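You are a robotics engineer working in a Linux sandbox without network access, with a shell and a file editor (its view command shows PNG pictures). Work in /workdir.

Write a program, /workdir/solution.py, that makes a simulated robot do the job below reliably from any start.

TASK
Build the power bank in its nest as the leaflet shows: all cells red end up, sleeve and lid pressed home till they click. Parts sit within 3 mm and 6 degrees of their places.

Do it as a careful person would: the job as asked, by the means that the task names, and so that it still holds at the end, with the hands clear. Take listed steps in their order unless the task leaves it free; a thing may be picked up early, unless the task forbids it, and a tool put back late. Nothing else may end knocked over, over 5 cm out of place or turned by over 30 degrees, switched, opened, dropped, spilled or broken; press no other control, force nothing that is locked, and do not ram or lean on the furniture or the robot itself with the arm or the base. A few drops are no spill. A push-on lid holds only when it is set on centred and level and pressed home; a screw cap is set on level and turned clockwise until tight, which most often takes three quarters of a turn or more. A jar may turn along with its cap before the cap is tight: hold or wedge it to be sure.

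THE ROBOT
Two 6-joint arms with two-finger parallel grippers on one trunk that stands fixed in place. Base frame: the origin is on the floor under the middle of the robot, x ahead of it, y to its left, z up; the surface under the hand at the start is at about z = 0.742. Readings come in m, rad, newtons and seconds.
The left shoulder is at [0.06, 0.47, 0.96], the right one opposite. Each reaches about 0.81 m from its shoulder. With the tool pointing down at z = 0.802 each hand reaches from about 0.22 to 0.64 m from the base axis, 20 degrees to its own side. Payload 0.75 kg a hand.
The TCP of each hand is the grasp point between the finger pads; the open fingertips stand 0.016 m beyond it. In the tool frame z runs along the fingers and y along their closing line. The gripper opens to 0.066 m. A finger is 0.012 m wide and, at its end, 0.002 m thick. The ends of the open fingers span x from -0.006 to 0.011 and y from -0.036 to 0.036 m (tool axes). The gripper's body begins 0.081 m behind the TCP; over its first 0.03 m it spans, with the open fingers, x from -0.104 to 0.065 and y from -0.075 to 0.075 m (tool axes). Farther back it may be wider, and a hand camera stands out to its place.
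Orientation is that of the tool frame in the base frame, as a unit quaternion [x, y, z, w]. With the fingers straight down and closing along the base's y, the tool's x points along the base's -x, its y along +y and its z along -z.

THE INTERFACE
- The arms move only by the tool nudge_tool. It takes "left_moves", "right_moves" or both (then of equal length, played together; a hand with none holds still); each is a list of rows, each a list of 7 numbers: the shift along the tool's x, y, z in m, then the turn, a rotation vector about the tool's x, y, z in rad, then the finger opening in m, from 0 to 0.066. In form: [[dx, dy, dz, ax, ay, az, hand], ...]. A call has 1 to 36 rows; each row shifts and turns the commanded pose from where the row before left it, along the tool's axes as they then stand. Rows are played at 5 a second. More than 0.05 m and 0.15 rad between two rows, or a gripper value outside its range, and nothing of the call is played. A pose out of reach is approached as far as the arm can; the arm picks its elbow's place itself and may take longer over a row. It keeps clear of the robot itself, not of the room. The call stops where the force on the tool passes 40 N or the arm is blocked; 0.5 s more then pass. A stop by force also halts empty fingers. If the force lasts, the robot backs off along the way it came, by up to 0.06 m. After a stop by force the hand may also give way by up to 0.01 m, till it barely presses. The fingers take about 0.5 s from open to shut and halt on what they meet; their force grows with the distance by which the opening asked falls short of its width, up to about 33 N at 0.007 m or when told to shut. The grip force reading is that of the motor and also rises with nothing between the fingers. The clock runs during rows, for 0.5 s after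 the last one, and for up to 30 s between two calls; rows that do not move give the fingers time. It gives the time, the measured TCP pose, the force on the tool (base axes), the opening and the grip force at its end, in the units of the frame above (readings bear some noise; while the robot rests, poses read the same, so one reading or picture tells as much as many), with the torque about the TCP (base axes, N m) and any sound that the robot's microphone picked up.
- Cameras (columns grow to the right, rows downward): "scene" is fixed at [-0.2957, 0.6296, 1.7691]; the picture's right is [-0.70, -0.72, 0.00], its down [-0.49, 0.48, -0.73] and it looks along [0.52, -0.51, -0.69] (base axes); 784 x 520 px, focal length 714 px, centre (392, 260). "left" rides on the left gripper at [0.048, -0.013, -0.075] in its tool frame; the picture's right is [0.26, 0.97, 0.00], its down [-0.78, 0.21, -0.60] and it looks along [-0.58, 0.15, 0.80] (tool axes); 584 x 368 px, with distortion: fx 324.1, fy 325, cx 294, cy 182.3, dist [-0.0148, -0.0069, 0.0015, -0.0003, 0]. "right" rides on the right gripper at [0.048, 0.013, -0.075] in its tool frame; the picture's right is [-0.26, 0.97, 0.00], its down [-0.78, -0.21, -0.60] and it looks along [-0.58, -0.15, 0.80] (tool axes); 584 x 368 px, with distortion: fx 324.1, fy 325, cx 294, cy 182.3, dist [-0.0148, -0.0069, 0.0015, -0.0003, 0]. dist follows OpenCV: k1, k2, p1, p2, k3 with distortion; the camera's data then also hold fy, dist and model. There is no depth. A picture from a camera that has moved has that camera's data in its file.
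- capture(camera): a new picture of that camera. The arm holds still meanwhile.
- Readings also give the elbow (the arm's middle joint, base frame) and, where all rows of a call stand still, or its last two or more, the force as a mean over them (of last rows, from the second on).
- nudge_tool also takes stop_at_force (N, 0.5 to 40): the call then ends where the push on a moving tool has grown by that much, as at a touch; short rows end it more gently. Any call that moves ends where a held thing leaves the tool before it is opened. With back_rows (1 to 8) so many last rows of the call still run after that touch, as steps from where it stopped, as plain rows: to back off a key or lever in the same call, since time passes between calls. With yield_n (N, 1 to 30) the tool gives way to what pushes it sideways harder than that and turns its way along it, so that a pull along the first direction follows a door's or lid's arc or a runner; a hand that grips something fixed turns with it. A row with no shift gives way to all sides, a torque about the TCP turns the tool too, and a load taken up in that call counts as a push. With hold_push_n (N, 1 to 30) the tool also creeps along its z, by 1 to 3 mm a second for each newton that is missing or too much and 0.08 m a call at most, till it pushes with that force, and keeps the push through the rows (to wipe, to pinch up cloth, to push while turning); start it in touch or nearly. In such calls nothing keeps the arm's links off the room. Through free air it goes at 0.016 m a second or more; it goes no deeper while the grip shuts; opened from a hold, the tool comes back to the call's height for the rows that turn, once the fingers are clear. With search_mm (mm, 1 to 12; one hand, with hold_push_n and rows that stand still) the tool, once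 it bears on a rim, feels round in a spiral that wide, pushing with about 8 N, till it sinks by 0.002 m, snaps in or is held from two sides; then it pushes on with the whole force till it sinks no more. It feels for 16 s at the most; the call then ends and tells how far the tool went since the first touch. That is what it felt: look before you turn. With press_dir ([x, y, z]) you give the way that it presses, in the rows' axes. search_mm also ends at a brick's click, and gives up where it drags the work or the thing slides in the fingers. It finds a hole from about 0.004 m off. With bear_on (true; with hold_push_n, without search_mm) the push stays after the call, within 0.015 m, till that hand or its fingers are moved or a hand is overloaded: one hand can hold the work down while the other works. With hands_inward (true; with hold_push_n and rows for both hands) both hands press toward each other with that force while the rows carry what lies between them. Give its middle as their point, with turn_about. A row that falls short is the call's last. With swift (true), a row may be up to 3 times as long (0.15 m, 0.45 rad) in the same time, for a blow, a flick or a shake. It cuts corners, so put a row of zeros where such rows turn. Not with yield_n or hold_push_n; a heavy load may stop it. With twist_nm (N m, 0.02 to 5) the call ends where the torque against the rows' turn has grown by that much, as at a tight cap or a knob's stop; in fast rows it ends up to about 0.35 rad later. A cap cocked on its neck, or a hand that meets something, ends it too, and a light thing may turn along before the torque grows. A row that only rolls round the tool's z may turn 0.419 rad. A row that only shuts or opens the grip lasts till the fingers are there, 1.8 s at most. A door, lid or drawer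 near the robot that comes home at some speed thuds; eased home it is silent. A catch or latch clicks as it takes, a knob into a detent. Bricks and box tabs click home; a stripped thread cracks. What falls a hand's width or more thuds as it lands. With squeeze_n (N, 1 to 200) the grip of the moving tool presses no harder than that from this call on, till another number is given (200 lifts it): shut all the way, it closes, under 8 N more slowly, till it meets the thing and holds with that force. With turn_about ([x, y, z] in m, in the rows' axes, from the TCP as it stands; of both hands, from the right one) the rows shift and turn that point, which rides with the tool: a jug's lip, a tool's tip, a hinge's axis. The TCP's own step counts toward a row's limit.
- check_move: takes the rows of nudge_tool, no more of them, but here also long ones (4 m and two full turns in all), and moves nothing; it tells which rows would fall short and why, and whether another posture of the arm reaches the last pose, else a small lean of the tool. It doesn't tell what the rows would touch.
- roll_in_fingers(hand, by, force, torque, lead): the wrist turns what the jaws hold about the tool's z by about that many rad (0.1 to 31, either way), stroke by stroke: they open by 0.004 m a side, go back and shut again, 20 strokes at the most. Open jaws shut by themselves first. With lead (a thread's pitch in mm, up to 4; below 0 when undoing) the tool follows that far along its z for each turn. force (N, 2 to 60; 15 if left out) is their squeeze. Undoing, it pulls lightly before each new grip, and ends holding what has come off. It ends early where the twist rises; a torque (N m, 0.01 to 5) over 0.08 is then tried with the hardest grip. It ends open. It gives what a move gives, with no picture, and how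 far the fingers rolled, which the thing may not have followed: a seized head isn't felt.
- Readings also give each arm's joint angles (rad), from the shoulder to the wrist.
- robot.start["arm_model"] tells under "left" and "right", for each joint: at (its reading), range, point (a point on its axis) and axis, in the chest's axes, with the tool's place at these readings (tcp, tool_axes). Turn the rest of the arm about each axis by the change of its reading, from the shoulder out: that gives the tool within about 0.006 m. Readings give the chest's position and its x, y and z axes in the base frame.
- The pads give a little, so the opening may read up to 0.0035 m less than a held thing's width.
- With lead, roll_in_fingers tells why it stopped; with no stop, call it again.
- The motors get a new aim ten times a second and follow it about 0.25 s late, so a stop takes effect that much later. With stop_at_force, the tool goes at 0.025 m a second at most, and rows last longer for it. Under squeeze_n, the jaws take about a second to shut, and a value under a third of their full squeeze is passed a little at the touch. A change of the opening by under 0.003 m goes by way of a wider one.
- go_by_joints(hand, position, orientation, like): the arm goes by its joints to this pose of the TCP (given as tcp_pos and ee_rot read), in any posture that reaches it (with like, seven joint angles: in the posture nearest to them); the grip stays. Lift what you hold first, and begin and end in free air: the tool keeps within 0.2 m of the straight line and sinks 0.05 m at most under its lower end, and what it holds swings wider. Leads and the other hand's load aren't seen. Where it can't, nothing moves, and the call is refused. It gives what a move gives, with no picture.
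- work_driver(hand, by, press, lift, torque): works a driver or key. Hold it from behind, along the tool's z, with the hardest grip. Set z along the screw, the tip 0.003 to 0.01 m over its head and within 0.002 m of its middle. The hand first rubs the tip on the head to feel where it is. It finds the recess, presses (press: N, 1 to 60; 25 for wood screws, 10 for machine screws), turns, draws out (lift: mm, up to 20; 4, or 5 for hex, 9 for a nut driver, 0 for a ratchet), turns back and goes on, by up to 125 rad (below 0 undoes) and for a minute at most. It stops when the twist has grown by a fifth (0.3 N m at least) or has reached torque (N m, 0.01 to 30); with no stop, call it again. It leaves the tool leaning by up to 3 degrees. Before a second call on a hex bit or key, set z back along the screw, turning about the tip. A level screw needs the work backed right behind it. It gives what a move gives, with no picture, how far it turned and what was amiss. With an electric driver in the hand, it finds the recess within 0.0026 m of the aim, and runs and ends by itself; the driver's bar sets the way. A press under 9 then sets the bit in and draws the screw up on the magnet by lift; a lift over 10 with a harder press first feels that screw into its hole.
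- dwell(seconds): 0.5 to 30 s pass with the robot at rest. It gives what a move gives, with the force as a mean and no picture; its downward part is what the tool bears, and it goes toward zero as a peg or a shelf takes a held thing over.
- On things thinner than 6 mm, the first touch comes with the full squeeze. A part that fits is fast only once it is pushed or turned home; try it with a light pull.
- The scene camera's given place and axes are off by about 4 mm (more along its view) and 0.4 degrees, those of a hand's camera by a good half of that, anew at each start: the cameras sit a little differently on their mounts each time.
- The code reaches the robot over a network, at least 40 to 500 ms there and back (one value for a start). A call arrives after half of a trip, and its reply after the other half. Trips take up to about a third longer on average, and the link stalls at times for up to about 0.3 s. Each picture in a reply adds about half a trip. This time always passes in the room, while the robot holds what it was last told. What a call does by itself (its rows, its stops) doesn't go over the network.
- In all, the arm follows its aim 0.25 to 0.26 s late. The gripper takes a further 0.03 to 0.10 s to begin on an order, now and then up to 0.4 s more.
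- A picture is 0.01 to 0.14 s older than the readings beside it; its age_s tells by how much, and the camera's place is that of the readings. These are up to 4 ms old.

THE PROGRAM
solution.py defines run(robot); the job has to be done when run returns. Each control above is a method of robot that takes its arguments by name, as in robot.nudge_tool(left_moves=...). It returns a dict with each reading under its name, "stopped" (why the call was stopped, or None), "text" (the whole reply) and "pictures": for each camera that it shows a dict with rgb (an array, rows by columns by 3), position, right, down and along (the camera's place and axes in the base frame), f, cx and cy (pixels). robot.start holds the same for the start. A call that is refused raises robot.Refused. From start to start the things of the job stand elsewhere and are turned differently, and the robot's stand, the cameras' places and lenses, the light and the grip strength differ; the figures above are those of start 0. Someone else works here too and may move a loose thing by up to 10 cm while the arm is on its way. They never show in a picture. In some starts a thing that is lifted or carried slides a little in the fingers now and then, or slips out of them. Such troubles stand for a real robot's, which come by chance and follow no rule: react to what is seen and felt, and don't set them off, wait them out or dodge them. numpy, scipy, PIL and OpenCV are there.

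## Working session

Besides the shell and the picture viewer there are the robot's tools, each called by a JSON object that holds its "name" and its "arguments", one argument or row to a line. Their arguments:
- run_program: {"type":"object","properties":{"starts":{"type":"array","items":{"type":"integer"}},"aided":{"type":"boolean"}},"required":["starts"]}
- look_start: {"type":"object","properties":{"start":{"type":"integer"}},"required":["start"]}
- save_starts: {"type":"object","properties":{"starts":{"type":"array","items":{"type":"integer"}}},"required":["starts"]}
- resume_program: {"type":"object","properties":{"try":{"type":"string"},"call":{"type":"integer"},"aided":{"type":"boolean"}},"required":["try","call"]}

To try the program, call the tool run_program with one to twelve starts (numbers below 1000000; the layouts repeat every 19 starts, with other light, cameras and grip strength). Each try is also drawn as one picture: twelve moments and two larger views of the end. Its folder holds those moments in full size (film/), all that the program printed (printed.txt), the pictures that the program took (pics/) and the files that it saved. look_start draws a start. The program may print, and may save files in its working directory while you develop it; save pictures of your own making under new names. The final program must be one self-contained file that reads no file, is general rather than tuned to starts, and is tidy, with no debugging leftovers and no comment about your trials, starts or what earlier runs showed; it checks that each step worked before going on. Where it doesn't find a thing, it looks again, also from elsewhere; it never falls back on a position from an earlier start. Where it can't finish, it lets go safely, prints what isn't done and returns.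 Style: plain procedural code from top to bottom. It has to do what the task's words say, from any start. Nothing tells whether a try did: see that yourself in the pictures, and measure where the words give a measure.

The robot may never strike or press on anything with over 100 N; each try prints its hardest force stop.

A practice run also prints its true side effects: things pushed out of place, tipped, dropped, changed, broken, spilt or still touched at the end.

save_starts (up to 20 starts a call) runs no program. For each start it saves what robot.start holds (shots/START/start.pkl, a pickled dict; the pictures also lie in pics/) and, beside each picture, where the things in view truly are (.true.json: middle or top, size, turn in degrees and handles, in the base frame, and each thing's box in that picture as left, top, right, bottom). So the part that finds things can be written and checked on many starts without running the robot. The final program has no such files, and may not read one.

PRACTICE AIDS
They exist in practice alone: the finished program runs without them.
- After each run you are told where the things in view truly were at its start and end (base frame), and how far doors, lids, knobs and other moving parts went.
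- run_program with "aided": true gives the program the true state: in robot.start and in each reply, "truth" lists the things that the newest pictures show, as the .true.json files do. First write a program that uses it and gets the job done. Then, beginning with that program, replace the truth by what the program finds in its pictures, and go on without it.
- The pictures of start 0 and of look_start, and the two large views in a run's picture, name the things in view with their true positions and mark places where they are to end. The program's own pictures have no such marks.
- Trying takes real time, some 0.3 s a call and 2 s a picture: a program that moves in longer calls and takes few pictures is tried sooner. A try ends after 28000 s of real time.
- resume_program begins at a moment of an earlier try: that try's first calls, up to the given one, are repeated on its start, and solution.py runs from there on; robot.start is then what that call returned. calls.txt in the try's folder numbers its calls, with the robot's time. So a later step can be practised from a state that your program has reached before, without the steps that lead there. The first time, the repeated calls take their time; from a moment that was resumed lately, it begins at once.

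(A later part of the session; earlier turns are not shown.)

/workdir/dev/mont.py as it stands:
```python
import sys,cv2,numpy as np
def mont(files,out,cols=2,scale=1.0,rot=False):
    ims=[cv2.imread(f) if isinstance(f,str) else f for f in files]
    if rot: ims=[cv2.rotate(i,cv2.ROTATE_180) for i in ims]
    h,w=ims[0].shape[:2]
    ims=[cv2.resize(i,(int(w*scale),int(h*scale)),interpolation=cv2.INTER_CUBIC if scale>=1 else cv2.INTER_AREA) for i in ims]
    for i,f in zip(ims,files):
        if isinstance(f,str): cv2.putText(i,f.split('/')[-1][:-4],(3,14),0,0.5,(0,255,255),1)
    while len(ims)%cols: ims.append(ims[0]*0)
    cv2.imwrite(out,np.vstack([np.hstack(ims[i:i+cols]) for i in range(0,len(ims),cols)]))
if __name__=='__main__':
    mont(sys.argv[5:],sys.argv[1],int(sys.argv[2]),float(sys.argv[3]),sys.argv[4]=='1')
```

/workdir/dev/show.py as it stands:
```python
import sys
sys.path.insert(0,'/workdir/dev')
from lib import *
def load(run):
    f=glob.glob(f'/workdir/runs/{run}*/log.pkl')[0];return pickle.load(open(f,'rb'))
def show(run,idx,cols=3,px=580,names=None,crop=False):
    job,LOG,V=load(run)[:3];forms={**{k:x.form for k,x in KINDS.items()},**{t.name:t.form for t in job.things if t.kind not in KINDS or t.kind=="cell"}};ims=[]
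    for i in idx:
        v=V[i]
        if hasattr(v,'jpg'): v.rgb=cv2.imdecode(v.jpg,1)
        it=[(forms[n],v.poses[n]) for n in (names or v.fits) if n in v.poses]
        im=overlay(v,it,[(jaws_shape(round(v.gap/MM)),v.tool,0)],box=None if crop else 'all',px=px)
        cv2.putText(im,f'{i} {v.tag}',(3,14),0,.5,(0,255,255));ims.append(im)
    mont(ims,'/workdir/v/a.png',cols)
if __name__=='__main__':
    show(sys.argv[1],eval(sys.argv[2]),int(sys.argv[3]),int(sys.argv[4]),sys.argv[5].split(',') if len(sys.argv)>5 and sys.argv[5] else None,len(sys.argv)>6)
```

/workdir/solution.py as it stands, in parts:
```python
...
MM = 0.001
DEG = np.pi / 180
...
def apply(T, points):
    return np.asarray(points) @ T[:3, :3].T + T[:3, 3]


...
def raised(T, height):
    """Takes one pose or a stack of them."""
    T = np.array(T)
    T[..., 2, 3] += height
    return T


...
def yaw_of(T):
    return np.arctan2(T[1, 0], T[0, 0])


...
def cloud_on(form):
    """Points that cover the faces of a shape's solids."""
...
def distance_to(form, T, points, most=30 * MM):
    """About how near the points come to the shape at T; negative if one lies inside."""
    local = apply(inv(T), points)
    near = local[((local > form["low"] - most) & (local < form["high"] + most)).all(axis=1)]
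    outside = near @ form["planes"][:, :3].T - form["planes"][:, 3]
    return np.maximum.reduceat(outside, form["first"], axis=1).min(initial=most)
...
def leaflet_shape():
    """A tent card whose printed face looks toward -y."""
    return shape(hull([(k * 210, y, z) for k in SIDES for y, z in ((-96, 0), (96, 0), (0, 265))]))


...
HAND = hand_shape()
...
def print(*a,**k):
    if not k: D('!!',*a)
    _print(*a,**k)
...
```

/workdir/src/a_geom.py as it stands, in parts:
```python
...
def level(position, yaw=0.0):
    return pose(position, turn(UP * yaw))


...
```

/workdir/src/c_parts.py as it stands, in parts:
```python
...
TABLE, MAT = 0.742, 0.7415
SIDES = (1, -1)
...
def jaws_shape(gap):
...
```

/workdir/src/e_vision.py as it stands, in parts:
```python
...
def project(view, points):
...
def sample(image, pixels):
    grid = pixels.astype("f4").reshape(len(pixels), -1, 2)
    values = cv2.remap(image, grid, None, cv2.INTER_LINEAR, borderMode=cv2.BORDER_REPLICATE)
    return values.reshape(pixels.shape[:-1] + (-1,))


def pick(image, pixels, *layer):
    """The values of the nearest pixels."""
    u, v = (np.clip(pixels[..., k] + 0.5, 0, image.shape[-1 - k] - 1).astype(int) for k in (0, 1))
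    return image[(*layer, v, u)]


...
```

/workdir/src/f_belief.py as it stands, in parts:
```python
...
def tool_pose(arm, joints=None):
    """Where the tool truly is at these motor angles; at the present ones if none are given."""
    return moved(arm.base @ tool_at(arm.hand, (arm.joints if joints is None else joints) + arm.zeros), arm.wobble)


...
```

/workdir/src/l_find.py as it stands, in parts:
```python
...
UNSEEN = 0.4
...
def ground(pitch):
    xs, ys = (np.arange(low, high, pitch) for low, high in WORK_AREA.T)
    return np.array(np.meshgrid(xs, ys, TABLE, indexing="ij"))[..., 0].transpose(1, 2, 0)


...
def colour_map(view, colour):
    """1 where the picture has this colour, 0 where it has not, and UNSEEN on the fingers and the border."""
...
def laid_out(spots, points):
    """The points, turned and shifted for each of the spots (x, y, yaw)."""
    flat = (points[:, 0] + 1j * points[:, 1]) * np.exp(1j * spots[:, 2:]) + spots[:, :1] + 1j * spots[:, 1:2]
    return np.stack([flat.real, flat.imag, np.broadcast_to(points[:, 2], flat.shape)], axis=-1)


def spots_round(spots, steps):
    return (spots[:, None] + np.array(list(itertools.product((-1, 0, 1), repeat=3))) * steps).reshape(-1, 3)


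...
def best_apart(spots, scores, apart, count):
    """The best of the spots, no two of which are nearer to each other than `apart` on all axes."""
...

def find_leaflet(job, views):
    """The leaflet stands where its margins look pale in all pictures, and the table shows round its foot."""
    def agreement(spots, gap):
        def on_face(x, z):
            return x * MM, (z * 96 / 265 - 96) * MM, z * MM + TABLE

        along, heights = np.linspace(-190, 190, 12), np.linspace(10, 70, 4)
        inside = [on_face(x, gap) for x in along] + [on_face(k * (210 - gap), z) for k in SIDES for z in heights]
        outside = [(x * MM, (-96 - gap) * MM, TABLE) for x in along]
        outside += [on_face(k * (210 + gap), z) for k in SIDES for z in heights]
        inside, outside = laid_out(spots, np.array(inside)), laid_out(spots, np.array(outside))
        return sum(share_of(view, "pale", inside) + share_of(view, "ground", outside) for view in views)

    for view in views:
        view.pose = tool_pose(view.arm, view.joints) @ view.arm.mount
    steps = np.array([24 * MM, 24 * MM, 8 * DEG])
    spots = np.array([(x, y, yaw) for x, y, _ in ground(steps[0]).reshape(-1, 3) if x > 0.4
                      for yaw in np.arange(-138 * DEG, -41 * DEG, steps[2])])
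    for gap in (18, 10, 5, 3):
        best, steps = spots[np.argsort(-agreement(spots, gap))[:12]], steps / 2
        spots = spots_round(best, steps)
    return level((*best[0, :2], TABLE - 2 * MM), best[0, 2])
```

```bash
cd /workdir; grep -n -E "==|!!|way |heard|LOSE|FOUND cell|held|  at " runs/059_start79/dbg.txt | grep -v "way cell . *seat" | cut -c1-180 | awk 'NR<=45'; echo ...; grep -n -E "==|!!|way |heard|LOSE|FOUND cell|held|  at " runs/059_start79/dbg.txt | tail -42 | cut -c1-180
```

```text
4:[8]   FOUND cell 5 at 461.8 308.8 775.6 yaw 7 tilt 0
5:[8]   FOUND cell 6 at 512.1 -47.0 777.6 yaw 17 tilt 1
14:[23]   FOUND cell 4 at 535.7 158.1 774.0 yaw 7 tilt 0
32:[54]   FOUND cell 3 at 550.3 15.5 757.3 yaw -4 tilt 83
43:[71]   FOUND cell 2 at 620.4 231.0 750.0 yaw 1 tilt 89
46:[74]   FOUND cell 1 at 612.1 342.4 750.7 yaw -2 tilt 91
49:[77]   way cell 1  aside  left cost 14.2 final False tilt 20 camup False tip -3.8 0.0 57.4 lift 0 to 462.3 230.0 751.1 t 2.2
50:[77]   way cell 2  aside  left cost 16.0 final False tilt 10 camup True tip 3.8 -1.0 20.7 lift 0 to 462.3 230.0 751.1 t 2.4
51:[77]   way cell 3  aside  left cost 16.1 final False tilt 20 camup True tip 3.6 -1.0 57.4 lift 0 to 462.3 230.0 751.1 t 2.4
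52:[77]   way cell 6  aside  right cost 2.0 final True tilt 20 camup False tip 1.2 0.7 52.2 lift 0 to 390.0 -200.0 742.0 t 0.2
53:[77] == cell 6 at 511.0 -41.7 780.1 yaw 17 tilt 1 right final True t 251
65:[94]   held -1.4 0.5 -2.1 -0.5 -2.1 0.2 gap 0.0168
66:[94]   way cell 6 held aside  right cost 0.6 final True tilt 18 camup False tip 2.3 1.3 49.7 lift 0 to 390.0 -200.0 742.0 t 0.3
76:[105]   at -1.5 -0.4 -1.0 -0.2 -0.2 -0.2 lift 0.0 p 1.0
78:[112]   way cell 1  aside  left cost 14.2 final False tilt 20 camup False tip -3.8 0.0 57.4 lift 0 to 462.3 230.0 751.1 t 2.2
79:[112]   way cell 2  aside  left cost 16.0 final False tilt 10 camup True tip 3.8 -1.0 20.7 lift 0 to 462.3 230.0 751.1 t 2.5
80:[112]   way cell 3  aside  left cost 16.1 final False tilt 20 camup True tip 3.6 -1.0 57.4 lift 0 to 462.3 230.0 751.1 t 2.6
81:[112] == cell 1 at 613.8 344.1 748.8 yaw -5 tilt 90 left final False t 320
92:[128]   held 0.6 -0.3 0.4 0.0 -1.7 -0.2 gap 0.0168
93:[128]   way cell 1 held aside  left cost 13.1 final False tilt 18 camup False tip -4.9 -0.1 57.7 lift 0 to 462.3 230.0 751.1 t 2.4
103:[139]   at 0.7 -0.0 -0.6 0.3 0.4 0.2 lift 0.0 p 0.5
105:[146]   way cell 1  aside  left cost 3.4 final True tilt 50 camup True tip -3.0 0.8 53.4 lift 0 to 400.0 230.0 742.0 t 2.1
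106:[146]   way cell 2  aside  left cost 18.8 final False tilt 10 camup True tip 3.8 -1.0 20.7 lift 0 to 400.0 332.3 751.1 t 2.4
107:[146]   way cell 3  aside  left cost 19.2 final False tilt 20 camup False tip 3.6 -1.0 49.4 lift 0 to 400.0 332.3 751.1 t 2.2
108:[146] == cell 1 at 430.3 230.5 750.6 yaw -123 tilt 90 left final True t 394
124:[166]   held 0.4 1.0 1.3 -0.6 1.1 -0.7 gap 0.0172
125:[166]   way cell 1 held aside  left cost 1.8 final True tilt 49 camup True tip -2.8 0.5 53.9 lift 0 to 400.0 240.0 742.0 t 2.0
136:[178]   at 1.2 -0.6 -1.4 -0.8 -0.3 0.3 lift 0.0 p 0.1
138:[185]   way cell 2  aside  left cost 17.5 final False tilt 10 camup True tip 3.8 -1.0 20.7 lift 0 to 460.0 252.3 751.1 t 2.6
139:[185]   way cell 3  aside  left cost 17.5 final False tilt 20 camup True tip 3.6 -1.0 57.4 lift 0 to 460.0 252.3 751.1 t 2.1
140:[185] == cell 2 at 619.7 230.5 749.2 yaw 1 tilt 89 left final False t 462
143:[191] !! Setback: the cell is not where it was.
146:[196]   LOSE cell 2 at 621.1 230.8 749.5 yaw 1 tilt 89
147:[196]   FOUND cell 2 at 697.7 234.3 750.4 yaw 11 tilt 91
150:[199]   way cell 2  aside  left cost 23.5 final False tilt 20 camup True tip -0.8 1.9 49.4 lift 0 to 460.0 252.3 751.1 t 4.2
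151:[199]   way cell 3  aside  left cost 17.6 final False tilt 20 camup True tip 3.6 -1.0 57.4 lift 0 to 460.0 252.3 751.1 t 2.2
152:[199] == cell 3 at 550.9 13.5 755.5 yaw -4 tilt 81 left final False t 495
166:[217]   held 0.5 -0.1 -0.9 -0.2 -0.1 -0.0 gap 0.0168
167:[217]   way cell 3 held aside  left cost 14.7 final False tilt 20 camup True tip 4.5 -1.3 57.3 lift 0 to 460.0 252.3 751.1 t 2.2
183:[235]   at 2.1 -0.7 -0.2 -0.6 -1.3 0.2 lift 0.0 p 4.3
185:[242]   way cell 2  aside  left cost 26.1 final False tilt 20 camup True tip -0.8 1.9 49.4 lift 0 to 472.1 343.9 751.1 t 4.8
186:[242]   way cell 3  aside  left cost 4.4 final True tilt 60 camup False tip 3.3 -0.9 54.0 lift 0 to 390.0 300.0 742.0 t 2.2
187:[242] == cell 3 at 464.2 219.4 749.1 yaw -2 tilt 89 left final True t 569
198:[257]   held 0.2 -0.6 -1.7 0.3 0.7 -0.3 gap 0.0168
199:[257]   way cell 3 held aside  left cost 2.8 final True tilt 61 camup False tip 4.2 -1.0 53.4 lift 0 to 390.0 300.0 742.0 t 2.0
...
705:[894] == cell 4 at 526.5 158.5 778.9 yaw 7 tilt 1 left final True t 1647
718:[912]   held -4.0 -0.7 -2.3 0.7 -0.4 -0.2 gap 0.0172
719:[912]   way cell 4 held seat  left cost 12.7 final True tilt 40 camup False tip 0.1 -1.4 48.6 lift 10 to 517.6 -52.7 759.0 t 0.4
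741:[934]   at -0.7 0.2 9.0 0.8 0.2 0.1 lift 0.01 p -5.5
786:[1004]   LOSE sleeve at 384.9 -370.3 780.9 yaw 128 tilt 0
802:[1025]   FOUND cell 2 at 500.4 -83.0 812.7 yaw 24 tilt 4
807:[1031]   way cell 2  seat  right cost 7.8 final True tilt 30 camup False tip 1.9 0.5 52.5 lift 18 to 495.4 -52.8 759.1 t 1.4
808:[1031] == cell 2 at 499.5 -72.2 806.6 yaw 24 tilt 3 right final True t 1862
811:[1037] !! Setback: the cell is not where it was.
818:[1046]   LOSE cell 2 at 513.7 -87.9 798.6 yaw 24 tilt 3
829:[1062] !! Setback: no way is found to take the cell to its place.
856:[1105]   FOUND cell 2 at 712.4 195.1 758.2 yaw 4 tilt 105
859:[1108]   LOSE cell 2 at 712.4 195.1 758.2 yaw 4 tilt 105
862:[1111]   FOUND cell 2 at 674.1 202.7 770.0 yaw 124 tilt 135
865:[1114]   LOSE cell 2 at 674.1 202.7 770.0 yaw 124 tilt 135
866:[1114]   FOUND cell 2 at 751.2 195.5 765.6 yaw 171 tilt 121
869:[1117]   LOSE cell 2 at 751.2 195.5 765.6 yaw 171 tilt 121
870:[1117]   FOUND cell 2 at 708.3 193.7 751.2 yaw -170 tilt 92
873:[1120]   way cell 2  seat  None t 8.3
874:[1120]   way cell 2  seat  None t 8.8
875:[1120]   way cell 2  seat free None t 9.0
876:[1120] !! Setback: no way is found to take the cell to its place.
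879:[1123]   way cell 2  seat  None t 8.5
880:[1123]   way cell 2  seat  None t 7.9
881:[1123]   way cell 2  seat free None t 8.5
882:[1123] == slide cell 2 at 709.9 192.9 750.9 yaw -164 tilt 91 -27.5 29.0 0.0
883:[1123] !! Setback: the fingers cannot get at the cell.
884:[1123]   way cell 2  seat  None t 9.3
885:[1123]   way cell 2  seat  None t 9.9
886:[1123]   way cell 2  seat free None t 9.2
887:[1123] !! Setback: no way is found to take the cell to its place.
890:[1126]   way cell 2  seat  None t 8.5
891:[1126]   way cell 2  seat  None t 9.0
892:[1126]   way cell 2  seat free None t 9.4
893:[1126] == slide cell 2 at 706.9 194.0 751.4 yaw 9 tilt 89 -38.7 10.1 0.0
894:[1126] !! Setback: the fingers cannot get at the cell.
895:[1126]   way cell 2  seat  None t 9.5
896:[1126]   way cell 2  seat  None t 9.1
897:[1126]   way cell 2  seat free None t 9.1
898:[1126] !! Setback: no way is found to take the cell to its place.
899:[1127] !! Not done: cell, blue, red, button, sleeve, lid.
900:[1127] !! c6~ c1~ c1~ c2~ c3~ c3~ c2~ cap green cage cage c6 c3 c5 c1 c4 c2 slide slide | calls 1127 views 254 cpu 485
```

```bash
cd /workdir; sed -n 200,262p runs/059_start79/dbg.txt | cut -c1-200
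```

```text
[260]   look53l: 
[260]     load 0.74/0.6 True
[263]   look54l: 
[263]     load 0.85/0.6 True
[263]        0.8 2.4 -17.5 p -4.1 s 8.0 F -2.1 -4.8 -9.1
[264]        -0.4 2.1 -10.9 p -2.8 s 5.5 F 0.7 0.5 -7.4
[265]        -0.4 0.4 -4.7 p -3.8 s 2.5 F -0.1 -1.9 -6.4
[266]        -0.2 0.1 -1.9 p -4.2 s 2.5 F 0.6 -4.0 -5.5
[267]   at 0.0 0.6 -0.9 -0.6 1.4 -0.0 lift 0.0 p -4.5
[274]   look55l: stand? 1.00/0.0/0.3 cage 0.88/0.6/0.8 cell 2 0.83/0.8/1.0 cell 3 0.83/0.2/1.8 cell 5 0.69/0.6/0.6
[274]   way cell 2  aside  left cost 23.8 final False tilt 20 camup True tip -0.8 1.9 49.4 lift 0 to 460.0 252.3 751.1 t 4.6
[274] == cell 2 at 698.0 233.8 750.3 yaw -162 tilt 89 left final False t 633
[277]   look56l: cell 2 0.67/1.0/1.9
[280]   look57l: cell 2 0.66/1.0/0.2
[280]        0.9 -2.1 -20.4 p -2.8 s 8.0 F -7.0 -11.0 4.7
[281]        2.9 0.3 -8.9 p -6.3 s 0.0 F -3.6 -7.5 -14.7
[282]        2.2 0.4 -7.4 p -7.7 s 0.0 F 1.4 -10.9 -10.0
[283]        1.3 0.4 -8.2 p -6.8 s 4.1 F 2.8 -7.7 -13.1
[284]        1.1 0.6 -3.7 p -7.1 s 2.5 F 3.7 -8.1 -12.3
[285]        -0.7 0.3 -1.5 p -6.9 s 2.0 F 4.5 -8.7 -11.0
[286]        -1.6 -0.5 -1.1 p -5.4 s 0.0 F 3.0 -10.5 -2.1
[287]        -1.8 -1.0 -0.6 p -5.9 s 0.0 F -2.9 -13.9 2.0
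[288]        -1.9 -1.1 -0.6 p -6.0 s 0.0 F -3.8 -14.2 0.1
[289]        -1.8 -1.2 -0.7 p -6.0 s 0.0 F -6.4 -18.0 5.5
[290]        -0.6 -1.8 -0.8 p -5.9 s 0.0 F -9.4 -16.4 0.9
[291]        -0.6 -1.7 -0.8 p -5.9 s 0.0 F -11.2 -16.3 0.7
[292]        -0.5 -1.8 -0.8 p -5.9 s 0.0 F -15.0 -16.0 0.4
[293]        -0.5 -1.7 -0.7 p -5.9 s 0.0 F -17.0 -15.4 -0.7
[294]        -0.4 -1.7 -0.8 p -5.8 s 0.0 F -17.6 -14.4 -2.3
[295]        -0.3 -1.7 -0.8 p -5.8 s 0.0 F -17.2 -13.8 -3.0
[296]        -0.1 -1.5 -0.8 p -5.8 s 0.0 F -17.4 -12.3 -5.7
[297]        0.0 -1.6 -0.7 p -5.8 s 0.0 F -17.5 -10.7 -8.1
[298]        0.3 -1.4 -0.9 p -5.6 s 1.4 F -17.3 -6.9 -14.6
[299]        0.9 -0.6 -0.7 p -4.3 s 1.2 F -16.7 -1.4 -19.6
[300]        -0.0 0.8 -0.7 p -3.2 s 1.2 F -15.6 -1.8 -14.9
[301]        -0.0 1.2 -0.9 p -1.9 s 1.4 F 0.9 -0.9 -13.3
[302]        -0.0 1.2 -0.8 p -0.6 s 1.3 F 2.6 0.4 -11.6
[303]        -0.1 1.2 -0.8 p 0.7 s 1.3 F 4.4 0.4 -7.4
[304]        -0.1 1.2 -0.9 p 2.0 s 1.4 F 6.2 0.3 -3.0
[305]        -0.4 1.2 -0.8 p 3.3 s 1.3 F 8.2 0.5 -0.1
[306]        -0.4 1.1 -0.6 p 4.3 s 1.1 F 9.9 -0.6 4.9
[307]        -0.4 1.1 -0.6 p 5.4 s 1.1 F 11.4 -2.2 11.2
[310] !! Setback: the cell is not in the fingers.
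[313]   face 698.2 233.3 749.2 cell 2 left
[314]   look58l: cell 2? 0.26/1.0/0.0
[314]   LOSE cell 2 at 698.2 233.3 749.2 yaw -163 tilt 88
[316]   face 708.8 193.5 750.0 None left
[317]   look59l: stand? 1.00/0.0/0.0
[319]   face 620.0 300.0 747.0 None left
[320]   look60l: stand 0.99/0.3/0.9
[322]   face 709.9 192.0 748.0 None left
[323]   look61l: 
[326]   face 550.0 -340.0 747.0 None right
[327]   look62r: nest? 1.00/0.0/0.0 green 0.95/0.8/0.1 blue 0.87/1.0/0.0 red 0.90/0.8/0.1
[329]   face 380.0 -380.0 747.0 None right
[330]   look63r: green? 0.97/0.1/0.1 blue 0.80/0.4/0.1 red 0.86/1.0/0.1 sleeve 0.76/1.0/0.2 button 0.68/1.0/0.1
[332]   face 700.0 -480.0 747.0 None right
[333]   look64r: 
[335]   face 540.0 -410.0 747.0 None right
[336]   look65r: green 0.96/0.2/0.1 blue 0.84/0.7/0.0 red 0.89/1.0/0.1
[336]   way cap  seat  right cost 6.7 final True tilt 28 camup False tip -8.0 0.0 4.8 lift 0 to 507.8 -53.2 748.5 t 0.2
[336] == cap at 396.8 123.1 748.4 yaw 59 tilt 1 right final True t 742
[339]   look66r: stand 0.98/0.7/0.5 cap 0.70/0.6/2.5 cell 1 0.66/0.7/0.7 cell 4 0.75/0.4/1.4 cell 5 0.71/1.0/0.2
```

```bash
cd /workdir; python dev/show.py 059_start79 "[55,56,57,58,59,61]" 3 520; grep -n -A3 "^30[89] \|^310 " runs/059_start79/calls.txt | head -5
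```

```text
308:308 689.4 s nudge_tool
309:309 690.7 s nudge_tool
310:310 691.9 s nudge_tool
311-311 694.3 s nudge_tool
312-312 700.0 s nudge_tool
```

View /workdir/v/a.png

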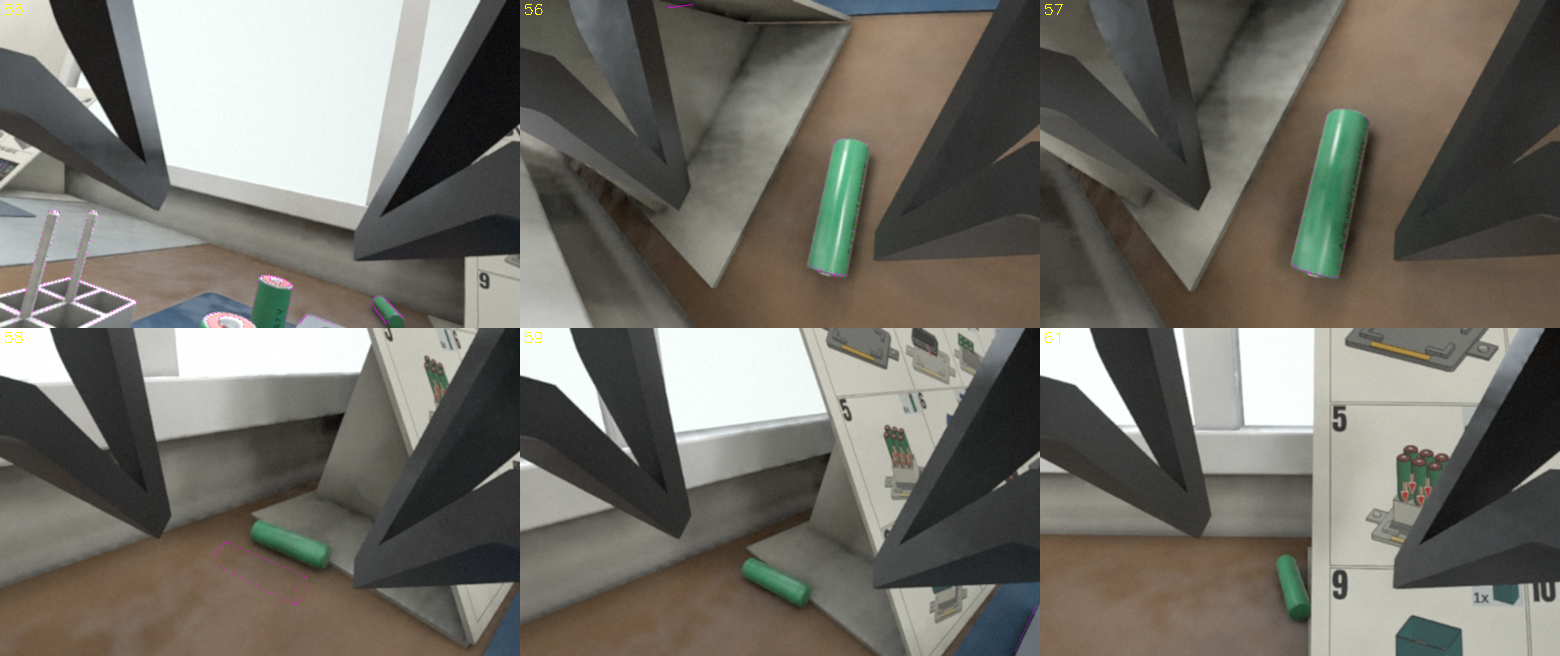

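```bash
cd /workdir; cat dev/ckl.py; cat > /tmp/t.py <<'EOF'
import pickle,glob,re,json
exec(open('/workdir/solution.py').read().split('import pickle,time')[0])
for r,tr in (('059_start79',(.668,-.026,-91)),('059_start80',(.624,0,-90)),('059_start82',(.632,0,-90)),('059_start88',(.624,0,-90)),('058_start76',(.57,-.006,-91)),('058_start62',(.574,-.05,-90))):
    job,LOG,V=pickle.load(open(f'runs/{r}/log.pkl','rb'))
    L=job.named['leaflet'].pose;N=job.named['nest'].pose
    print(r,np.round(L[:3,3],4),round(yaw_of(L)/DEG,1),tr,'nest',np.round(N[:3,3],4))
    if r.endswith('79'):
        v=V[57];lf=v.poses['leaflet'];arm=job.arms['left']
        cl=apply(lf,cloud_on(leaflet_shape()))
        for dz in (0,10,20):
            print(' room',dz,distance_to(HAND,raised(v.tool,-dz*MM),cl),np.round(v.tool[:3,3],3),np.round(lf[:3,3],3))
        print(np.round(v.tool,2), v.joints)
EOF
python /tmp/t.py
```

```text
import sys;sys.path.insert(0,'/workdir/dev')
from lib import *
import time
def loadck(f):
    job=pickle.load(open(f,'rb'))
    vars(job).setdefault('popped',False)
    for t in job.things: vars(t).update(vars(KINDS.get(t.kind) or kind(leaflet_shape(),'pale')))
    return job
def why(job,t,top=8):
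    grips,gc=grips_of(t);spins=spins_of(t);cloud=cloud_of(o for o in known(job) if o is not t)
    for arm in job.arms.values():
        tools=(t.pose@spins@grips[:,None]).reshape(-1,4,4);pc=posture_cost(arm,tools);pa=posture_cost(arm,raised(tools,HOVER))
        ok=np.flatnonzero(np.isfinite(pc+pa));print(arm.hand,'reachable',len(ok),'of',len(tools),'(without hover)',np.isfinite(pc).sum())
        rows=[]
        for i in ok:
            tool=tools[i];op=opening_for(t,4*MM);jaws=jaws_shape(round(op/MM));q=motor_angles(arm,tool)
            r=(room_to_fixtures(arm,q,op),lowest_of([(jaws,tool)])-TABLE+2*MM,distance_to(HAND,tool,np.r_[cloud,apply(t.pose,t.cloud)])-3*MM,distance_to(jaws,tool,cloud))
            rows.append((min(r),i,r))
        for m,i,r in sorted(rows,reverse=True)[:top]:
            tool=tools[i];near=min((o for o in known(job) if o is not t),key=lambda o:min(distance_to(f,tool,cloud_of([o])) for f in (HAND,jaws_shape(round(op/MM)))))
            print('  ',np.round(np.array(r)*1e3,1),'cost %.1f'%pc[i],'z',np.round(tool[:3,2],2),'x',np.round(tool[:3,0],2),'tip',np.round(apply(inv(t.pose)@tool,TIP)*1e3),near.name)
059_start79 [ 0.6747 -0.0271  0.7411] -91.9 (0.668, -0.026, -91) nest [ 0.5074 -0.0531  0.7486]
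 room 0 0.007099791014091819 [0.704 0.242 0.781] [ 0.675 -0.027  0.74 ]
 room 10 0.005353547914334469 [0.704 0.242 0.781] [ 0.675 -0.027  0.74 ]
 room 20 0.006510732966415057 [0.704 0.242 0.781] [ 0.675 -0.027  0.74 ]
[[ 0.85  0.22  0.47  0.7 ]
 [ 0.42 -0.84 -0.35  0.24]
 [ 0.32  0.5  -0.81  0.78]
 [ 0.    0.    0.    1.  ]] [-0.30131547  1.07811904  0.85884402 -0.2712056   0.68720904  2.7401742 ]
059_start80 [ 6.302e-01 -4.000e-04  7.400e-01] -91.1 (0.624, 0, -90) nest [0.4547 0.0022 0.7482]
059_start82 [ 0.6371 -0.0036  0.7407] -90.0 (0.632, 0, -90) nest [ 0.456  -0.0017  0.7481]
059_start88 [ 0.6137 -0.1792  0.7412] -90.3 (0.624, 0, -90) nest [ 0.451  -0.001   0.7482]
058_start76 [ 0.5678 -0.0093  0.7406] -92.1 (0.57, -0.006, -91) nest [ 0.3972 -0.0017  0.7481]
058_start62 [ 0.5771 -0.0555  0.7408] -90.8 (0.574, -0.05, -90) nest [ 0.4027 -0.0526  0.7484]
```

```bash
cd /workdir; cat > /tmp/t.py <<'EOF'
import pickle,glob,re,json
exec(open('/workdir/solution.py').read().split('import pickle,time')[0])
out=[]
for r in sorted(glob.glob('runs/0[2-5]*/log.pkl')):
    try: job,LOG,V=pickle.load(open(r,'rb'))
    except Exception as e: continue
    if len(V)<60 or 'leaflet' not in job.named or job.named['leaflet'].pose is None: continue
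    L=job.named['leaflet'].pose;N=job.named['nest'].pose
    out.append(f"{r.split('/')[1].replace('start','')}:{(L[0,3]-N[0,3])*1e3:.0f},{(L[1,3]-N[1,3])*1e3:.0f},{yaw_of(L)/DEG:.0f}")
print('  '.join(out))
EOF
python /tmp/t.py; python dev/show.py 059_start88 "[0,1,3,4,5,6,7,10,11]" 3 440
```

```text
023_1:164,-54,-90  023_2:179,-14,-90  023_4:176,1,-89  029_0:172,-6,-92  029_1:173,-54,-89  029_3:166,20,-91  029_5:176,-5,-91  029_7:174,39,-89  031_4:175,-2,-90  033_10:164,4,-90  033_11:174,-25,-88  033_12:174,-1,-91  033_16:167,-4,-90  033_6:182,-3,-91  033_9:164,-170,-90  035_13:164,-4,-90  035_14:173,-3,-91  035_15:164,15,-90  035_17:175,-18,-89  035_3:166,22,-91  035_8:176,-5,-91  039_41:168,24,-92  039_49:174,-22,-88  039_51:164,-3,-90  039_52:173,-4,-91  039_53:165,-70,-90  039_57:165,-6,-90  058_62:174,-3,-91  058_70:163,-3,-90  058_71:172,-4,-91  058_72:166,16,-90  058_75:163,-0,-90  058_76:171,-8,-92  059_78:178,-15,-90  059_79:167,26,-92  059_80:175,-3,-91  059_82:181,-2,-90  059_86:180,5,-90  059_87:175,-22,-88  059_88:163,-178,-90
```

View /workdir/v/a.png

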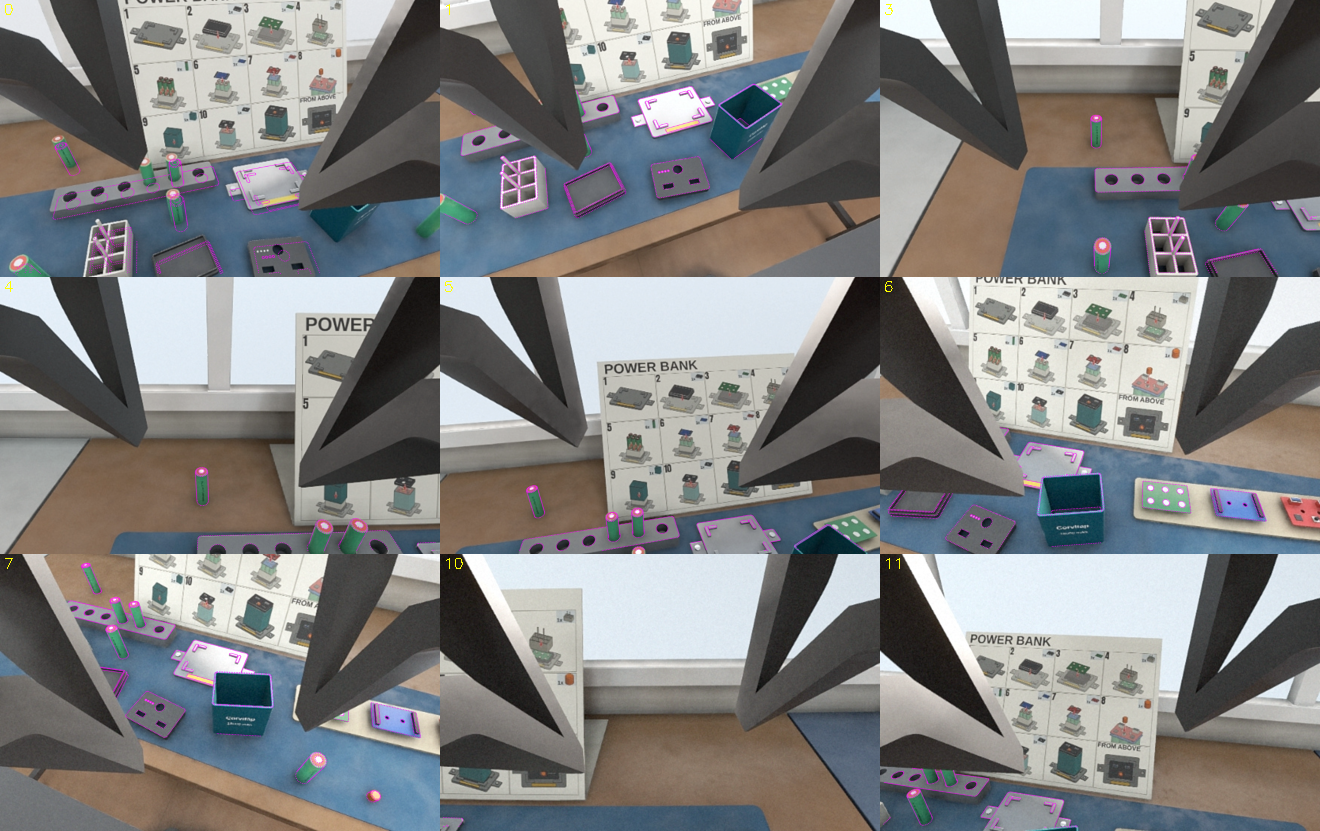

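```bash
cd /workdir; cat dev/lib.py | head -40; cat > dev/leaf.py <<'EOF'
import sys;sys.path.insert(0,'/workdir/dev')
from lib import *
import glob,time
def views_of(run):
    job,LOG,V=pickle.load(open(f'/workdir/runs/{run}/log.pkl','rb'));vs=[]
    for v in V[:12]:
        rgb=cv2.imdecode(v.jpg,1);arm=job.arms[v.hand]
        vs.append(Record(rgb=rgb,pose=tool_pose(arm,v.joints)@arm.mount,focal=v.focal,centre=v.centre,dist=v.dist,faint=v.faint,arm=arm,joints=v.joints,jaws=jaws_shape(round(v.gap/MM)),colours={},evidence={}))
    return job,vs
if __name__=='__main__':
    for run in sys.argv[1:]:
        job,vs=views_of(run);t=time.time();T=find_leaflet(job,vs);N=job.named['nest'].pose
        print(run,np.round((T[:3,3]-N[:3,3])*1e3),round(yaw_of(T)/DEG),'%.1fs'%(time.time()-t))
        if len(sys.argv)==2:
            ims=[np.hstack([v.rgb,np.uint8(np.dstack([colour_map(v,'pale'),colour_map(v,'ground'),0*colour_map(v,'pale')])*255)]) for v in (vs[0],vs[3],vs[6],vs[10])]
            cv2.imwrite('/workdir/v/a.png',cv2.resize(np.vstack([np.hstack(ims[:2]),np.hstack(ims[2:])]),None,fx=.6,fy=.6)[...,::-1])
EOF
python dev/leaf.py 059_start88
```

```text
import glob,pickle,json,time,sys,os
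for _f in sorted(glob.glob('/workdir/src/*.py')): exec(compile(open(_f).read(),_f,'exec'))
sys.path.insert(0,'/workdir/dev')
from mont import mont
np.set_printoptions(precision=2,suppress=True,linewidth=200)
SC=np.repeat([MM,DEG],3)
def overlay(view,items,blinds=(),S=3,box=None,pad=12,px=520,gamma=0.8):
    im=cv2.resize((255*(view.rgb[:,:,::-1]/255)**gamma).astype('u1'),None,fx=S,fy=S,interpolation=cv2.INTER_CUBIC);U=[]
    for form,T in items:
        rows,_=visible_edges(view,form,T,[(f,t,0) for f,t in items if t is not T]+list(blinds));u=project(view,apply(T,rows[:,:3]))
        for p in u: cv2.circle(im,tuple(np.round(((p+.5)*S-.5)*8).astype(int)),9,(255,0,255),-1,cv2.LINE_AA,3)
        U.append(u)
    if box=='all': return cv2.resize(im,None,fx=px/im.shape[1],fy=px/im.shape[1],interpolation=cv2.INTER_AREA)[::-1,::-1].copy()
    U=np.vstack(U)
    if box is None: c=(U.min(0)+U.max(0))/2;r=np.ptp(U,axis=0).max()/2+pad
    else: c,r=np.array(box[:2]),box[2]
    A=np.array([[-1,0,(c[0]+r)*S],[0,-1,(c[1]+r)*S]])*(px/(2*r*S))
    return cv2.warpAffine(im,A,(px,px),flags=cv2.INTER_AREA)
def bundle(build,par,free,views,Ts,iters=6,R=2.0):
    par=dict(par)
    for it in range(iters):
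        form=build(par);forms=[build({**par,k:par[k]+1e-2}) for k in free]
        N=len(free)+6*len(views);H=np.eye(N)*1e-2;b=np.zeros(N);rs=[]
        for i,(v,T) in enumerate(zip(views,Ts)):
            eye=v.pose[:3,3];E=edges_seen_from(form,apply(inv(T),eye));P=apply(T,E[:,:3])
            ok=~hidden(form,T,eye,P)&unhidden(v,P,getattr(v,'blinds',()))
            u,n,mo=outline(v,E[ok],T)
            off,w=nearest_edges(v,u,n,E[ok,9],R);w=w*E[ok,10]/(1+(off/(R/3))**2)**2
            J=np.zeros((ok.sum(),N))
            for j,f in enumerate(forms):
                E2=edges_seen_from(f,apply(inv(T),eye))
                if len(E2)==len(E): J[:,j]=((project(v,apply(T,E2[ok,:3]))-u)*n).sum(1)/1e-2
            J[:,len(free)+6*i:][:,:6]=np.einsum('ni,nij->nj',n,mo)
            H+=J.T@(J*w[:,None]);b+=J.T@(w*off);rs.append(np.sqrt((w*off**2).sum()/w.sum()))
        x=np.linalg.solve(H,b)
        for j,k in enumerate(free): par[k]+=x[j]
        Ts=[moved(T,x[len(free)+6*i:][:6]) for i,T in enumerate(Ts)]
    sd=np.sqrt(np.diag(np.linalg.inv(H)))*0.3
    print(', '.join(f'{k}={par[k]:.2f}'+(f'({sd[j]:.2f})' if sd[j]>.08 else '') for j,k in enumerate(free)),'rms',np.round(np.mean(rs),2))
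    return par,Ts
059_start88 [ 165. -179.   -8.] -90 0.6s
```

View /workdir/v/a.png

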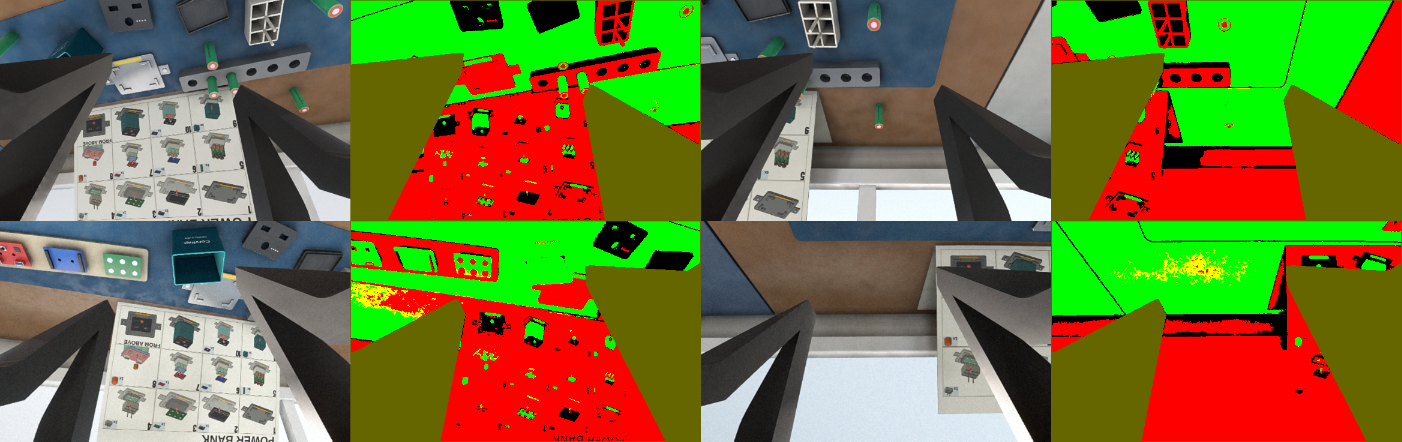

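```bash
cd /workdir; cat > /tmp/e.py <<'EOF'
s=open('/workdir/src/l_find.py').read()
i=s.index('def find_leaflet')
s=s[:i]+'''def find_leaflet(job, views):
    """The leaflet stands where, in all pictures, its margins look pale and unlike what shows just beyond them."""
    def margins(gap):
        along, heights = np.linspace(-190, 190, 14), np.linspace(15, 245, 9)
        x, z = np.array([(x, gap) for x in along] + [(k * (210 - gap), z) for k in SIDES for z in heights]).T
        return np.c_[x, np.maximum(z, 0) * 96 / 265 + np.minimum(z, 0) - 96, np.maximum(z, 0) + TABLE / MM] * MM

    def agreement(view, spots, gap):
        inside, outside = (project(view, laid_out(spots, margins(k * gap))) for k in SIDES)
        step = np.linalg.norm(sample(view.rgb, inside).astype("f4") - sample(view.rgb, outside), axis=-1)
        seen = pick(colour_map(view, "pale"), outside) != np.float32(UNSEEN)
        return (seen * (pick(colour_map(view, "pale"), inside) == 1) * np.minimum(step / 40, 1)).sum(axis=1)

    for view in views:
        view.pose = tool_pose(view.arm, view.joints) @ view.arm.mount
    steps = np.array([16 * MM, 16 * MM, 6 * DEG])
    spots = np.array([(x, y, yaw) for x, y, _ in ground(steps[0]).reshape(-1, 3) if x > 0.4
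                      for yaw in np.arange(-132 * DEG, -47 * DEG, steps[2])])
    for gap in (12, 8, 5, 3):
        scores = sum(agreement(view, spots, gap) for view in views)
        best, steps = spots[best_apart(spots, scores, 1.5 * steps, 30)], steps / 2
        spots = spots_round(best, steps)
    return level((*best[0, :2], TABLE - 2 * MM), best[0, 2])
'''
open('/workdir/src/l_find.py','w').write(s)
EOF
python /tmp/e.py; R=$(for r in runs/0{23,29,31,33,35,39,58,59}_*; do [ -f $r/log.pkl ] && basename $r; done); python dev/leaf.py $R 2>&1 | awk '{printf "%s | ", $0} END {print ""}' | sed 's/_start/_/g; s/  */ /g'
```

```text
023_0 [172. -7. -8.] -92 2.6s | 023_1 [175. -51. -8.] -90 2.6s | 023_2 [180. -13. -8.] -91 2.8s | 023_4 [178. 1. -8.] -90 3.3s | 029_0 [174. -7. -9.] -92 3.0s | 029_1 [175. -53. -8.] -91 3.3s | 029_3 [173. 23. -8.] -91 2.9s | 029_5 [176. -4. -9.] -91 2.7s | 029_7 [178. 39. -8.] -89 2.6s | 029_8 [180. -5. -8.] -90 2.8s | 031_4 [179. 3. -9.] -90 2.9s | 033_10 [183. 8. -8.] -91 3.2s | 033_11 [178. -21. -9.] -88 2.6s | 033_12 [176. -0. -8.] -91 2.7s | 033_16 [173. -5. -8.] -91 2.5s | 033_6 [187. -1. -8.] -91 3.0s | 033_9 [176. -56. -8.] -91 2.6s | 035_13 [178. -0. -8.] -91 2.6s | 035_14 [177. -6. -8.] -91 2.8s | 035_15 [173. 15. -8.] -89 2.9s | 035_17 [180. -17. -8.] -89 3.0s | 035_3 [175. 20. -9.] -91 2.6s | 035_8 [180. -8. -8.] -91 3.0s | 039_41 [171. 24. -8.] -92 2.3s | 039_49 [179. -24. -8.] -88 3.1s | 039_51 [179. 3. -8.] -89 3.1s | 039_52 [177. -5. -8.] -91 2.8s | 039_53 [173. 15. -8.] -89 2.8s | 039_57 [173. -9. -9.] -92 2.7s | 058_62 [177. -1. -8.] -91 2.7s | 058_70 [177. 4. -8.] -91 2.9s | 058_71 [177. -5. -8.] -91 2.6s | 058_72 [171. 13. -8.] -89 2.4s | 058_75 [178. -1. -8.] -91 2.7s | 058_76 [173. -6. -8.] -91 2.8s | 059_78 [183. -13. -8.]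 -91 3.0s | 059_79 [175. 23. -9.] -91 2.6s | 059_80 [177. -0. -8.] -90 2.6s | 059_82 [186. -0. -8.] -91 2.7s | 059_86 [186. 8. -8.] -90 2.1s | 059_87 [177. -21. -8.] -88 3.0s | 059_88 [177. 1. -8.] -91 2.9s | 
```

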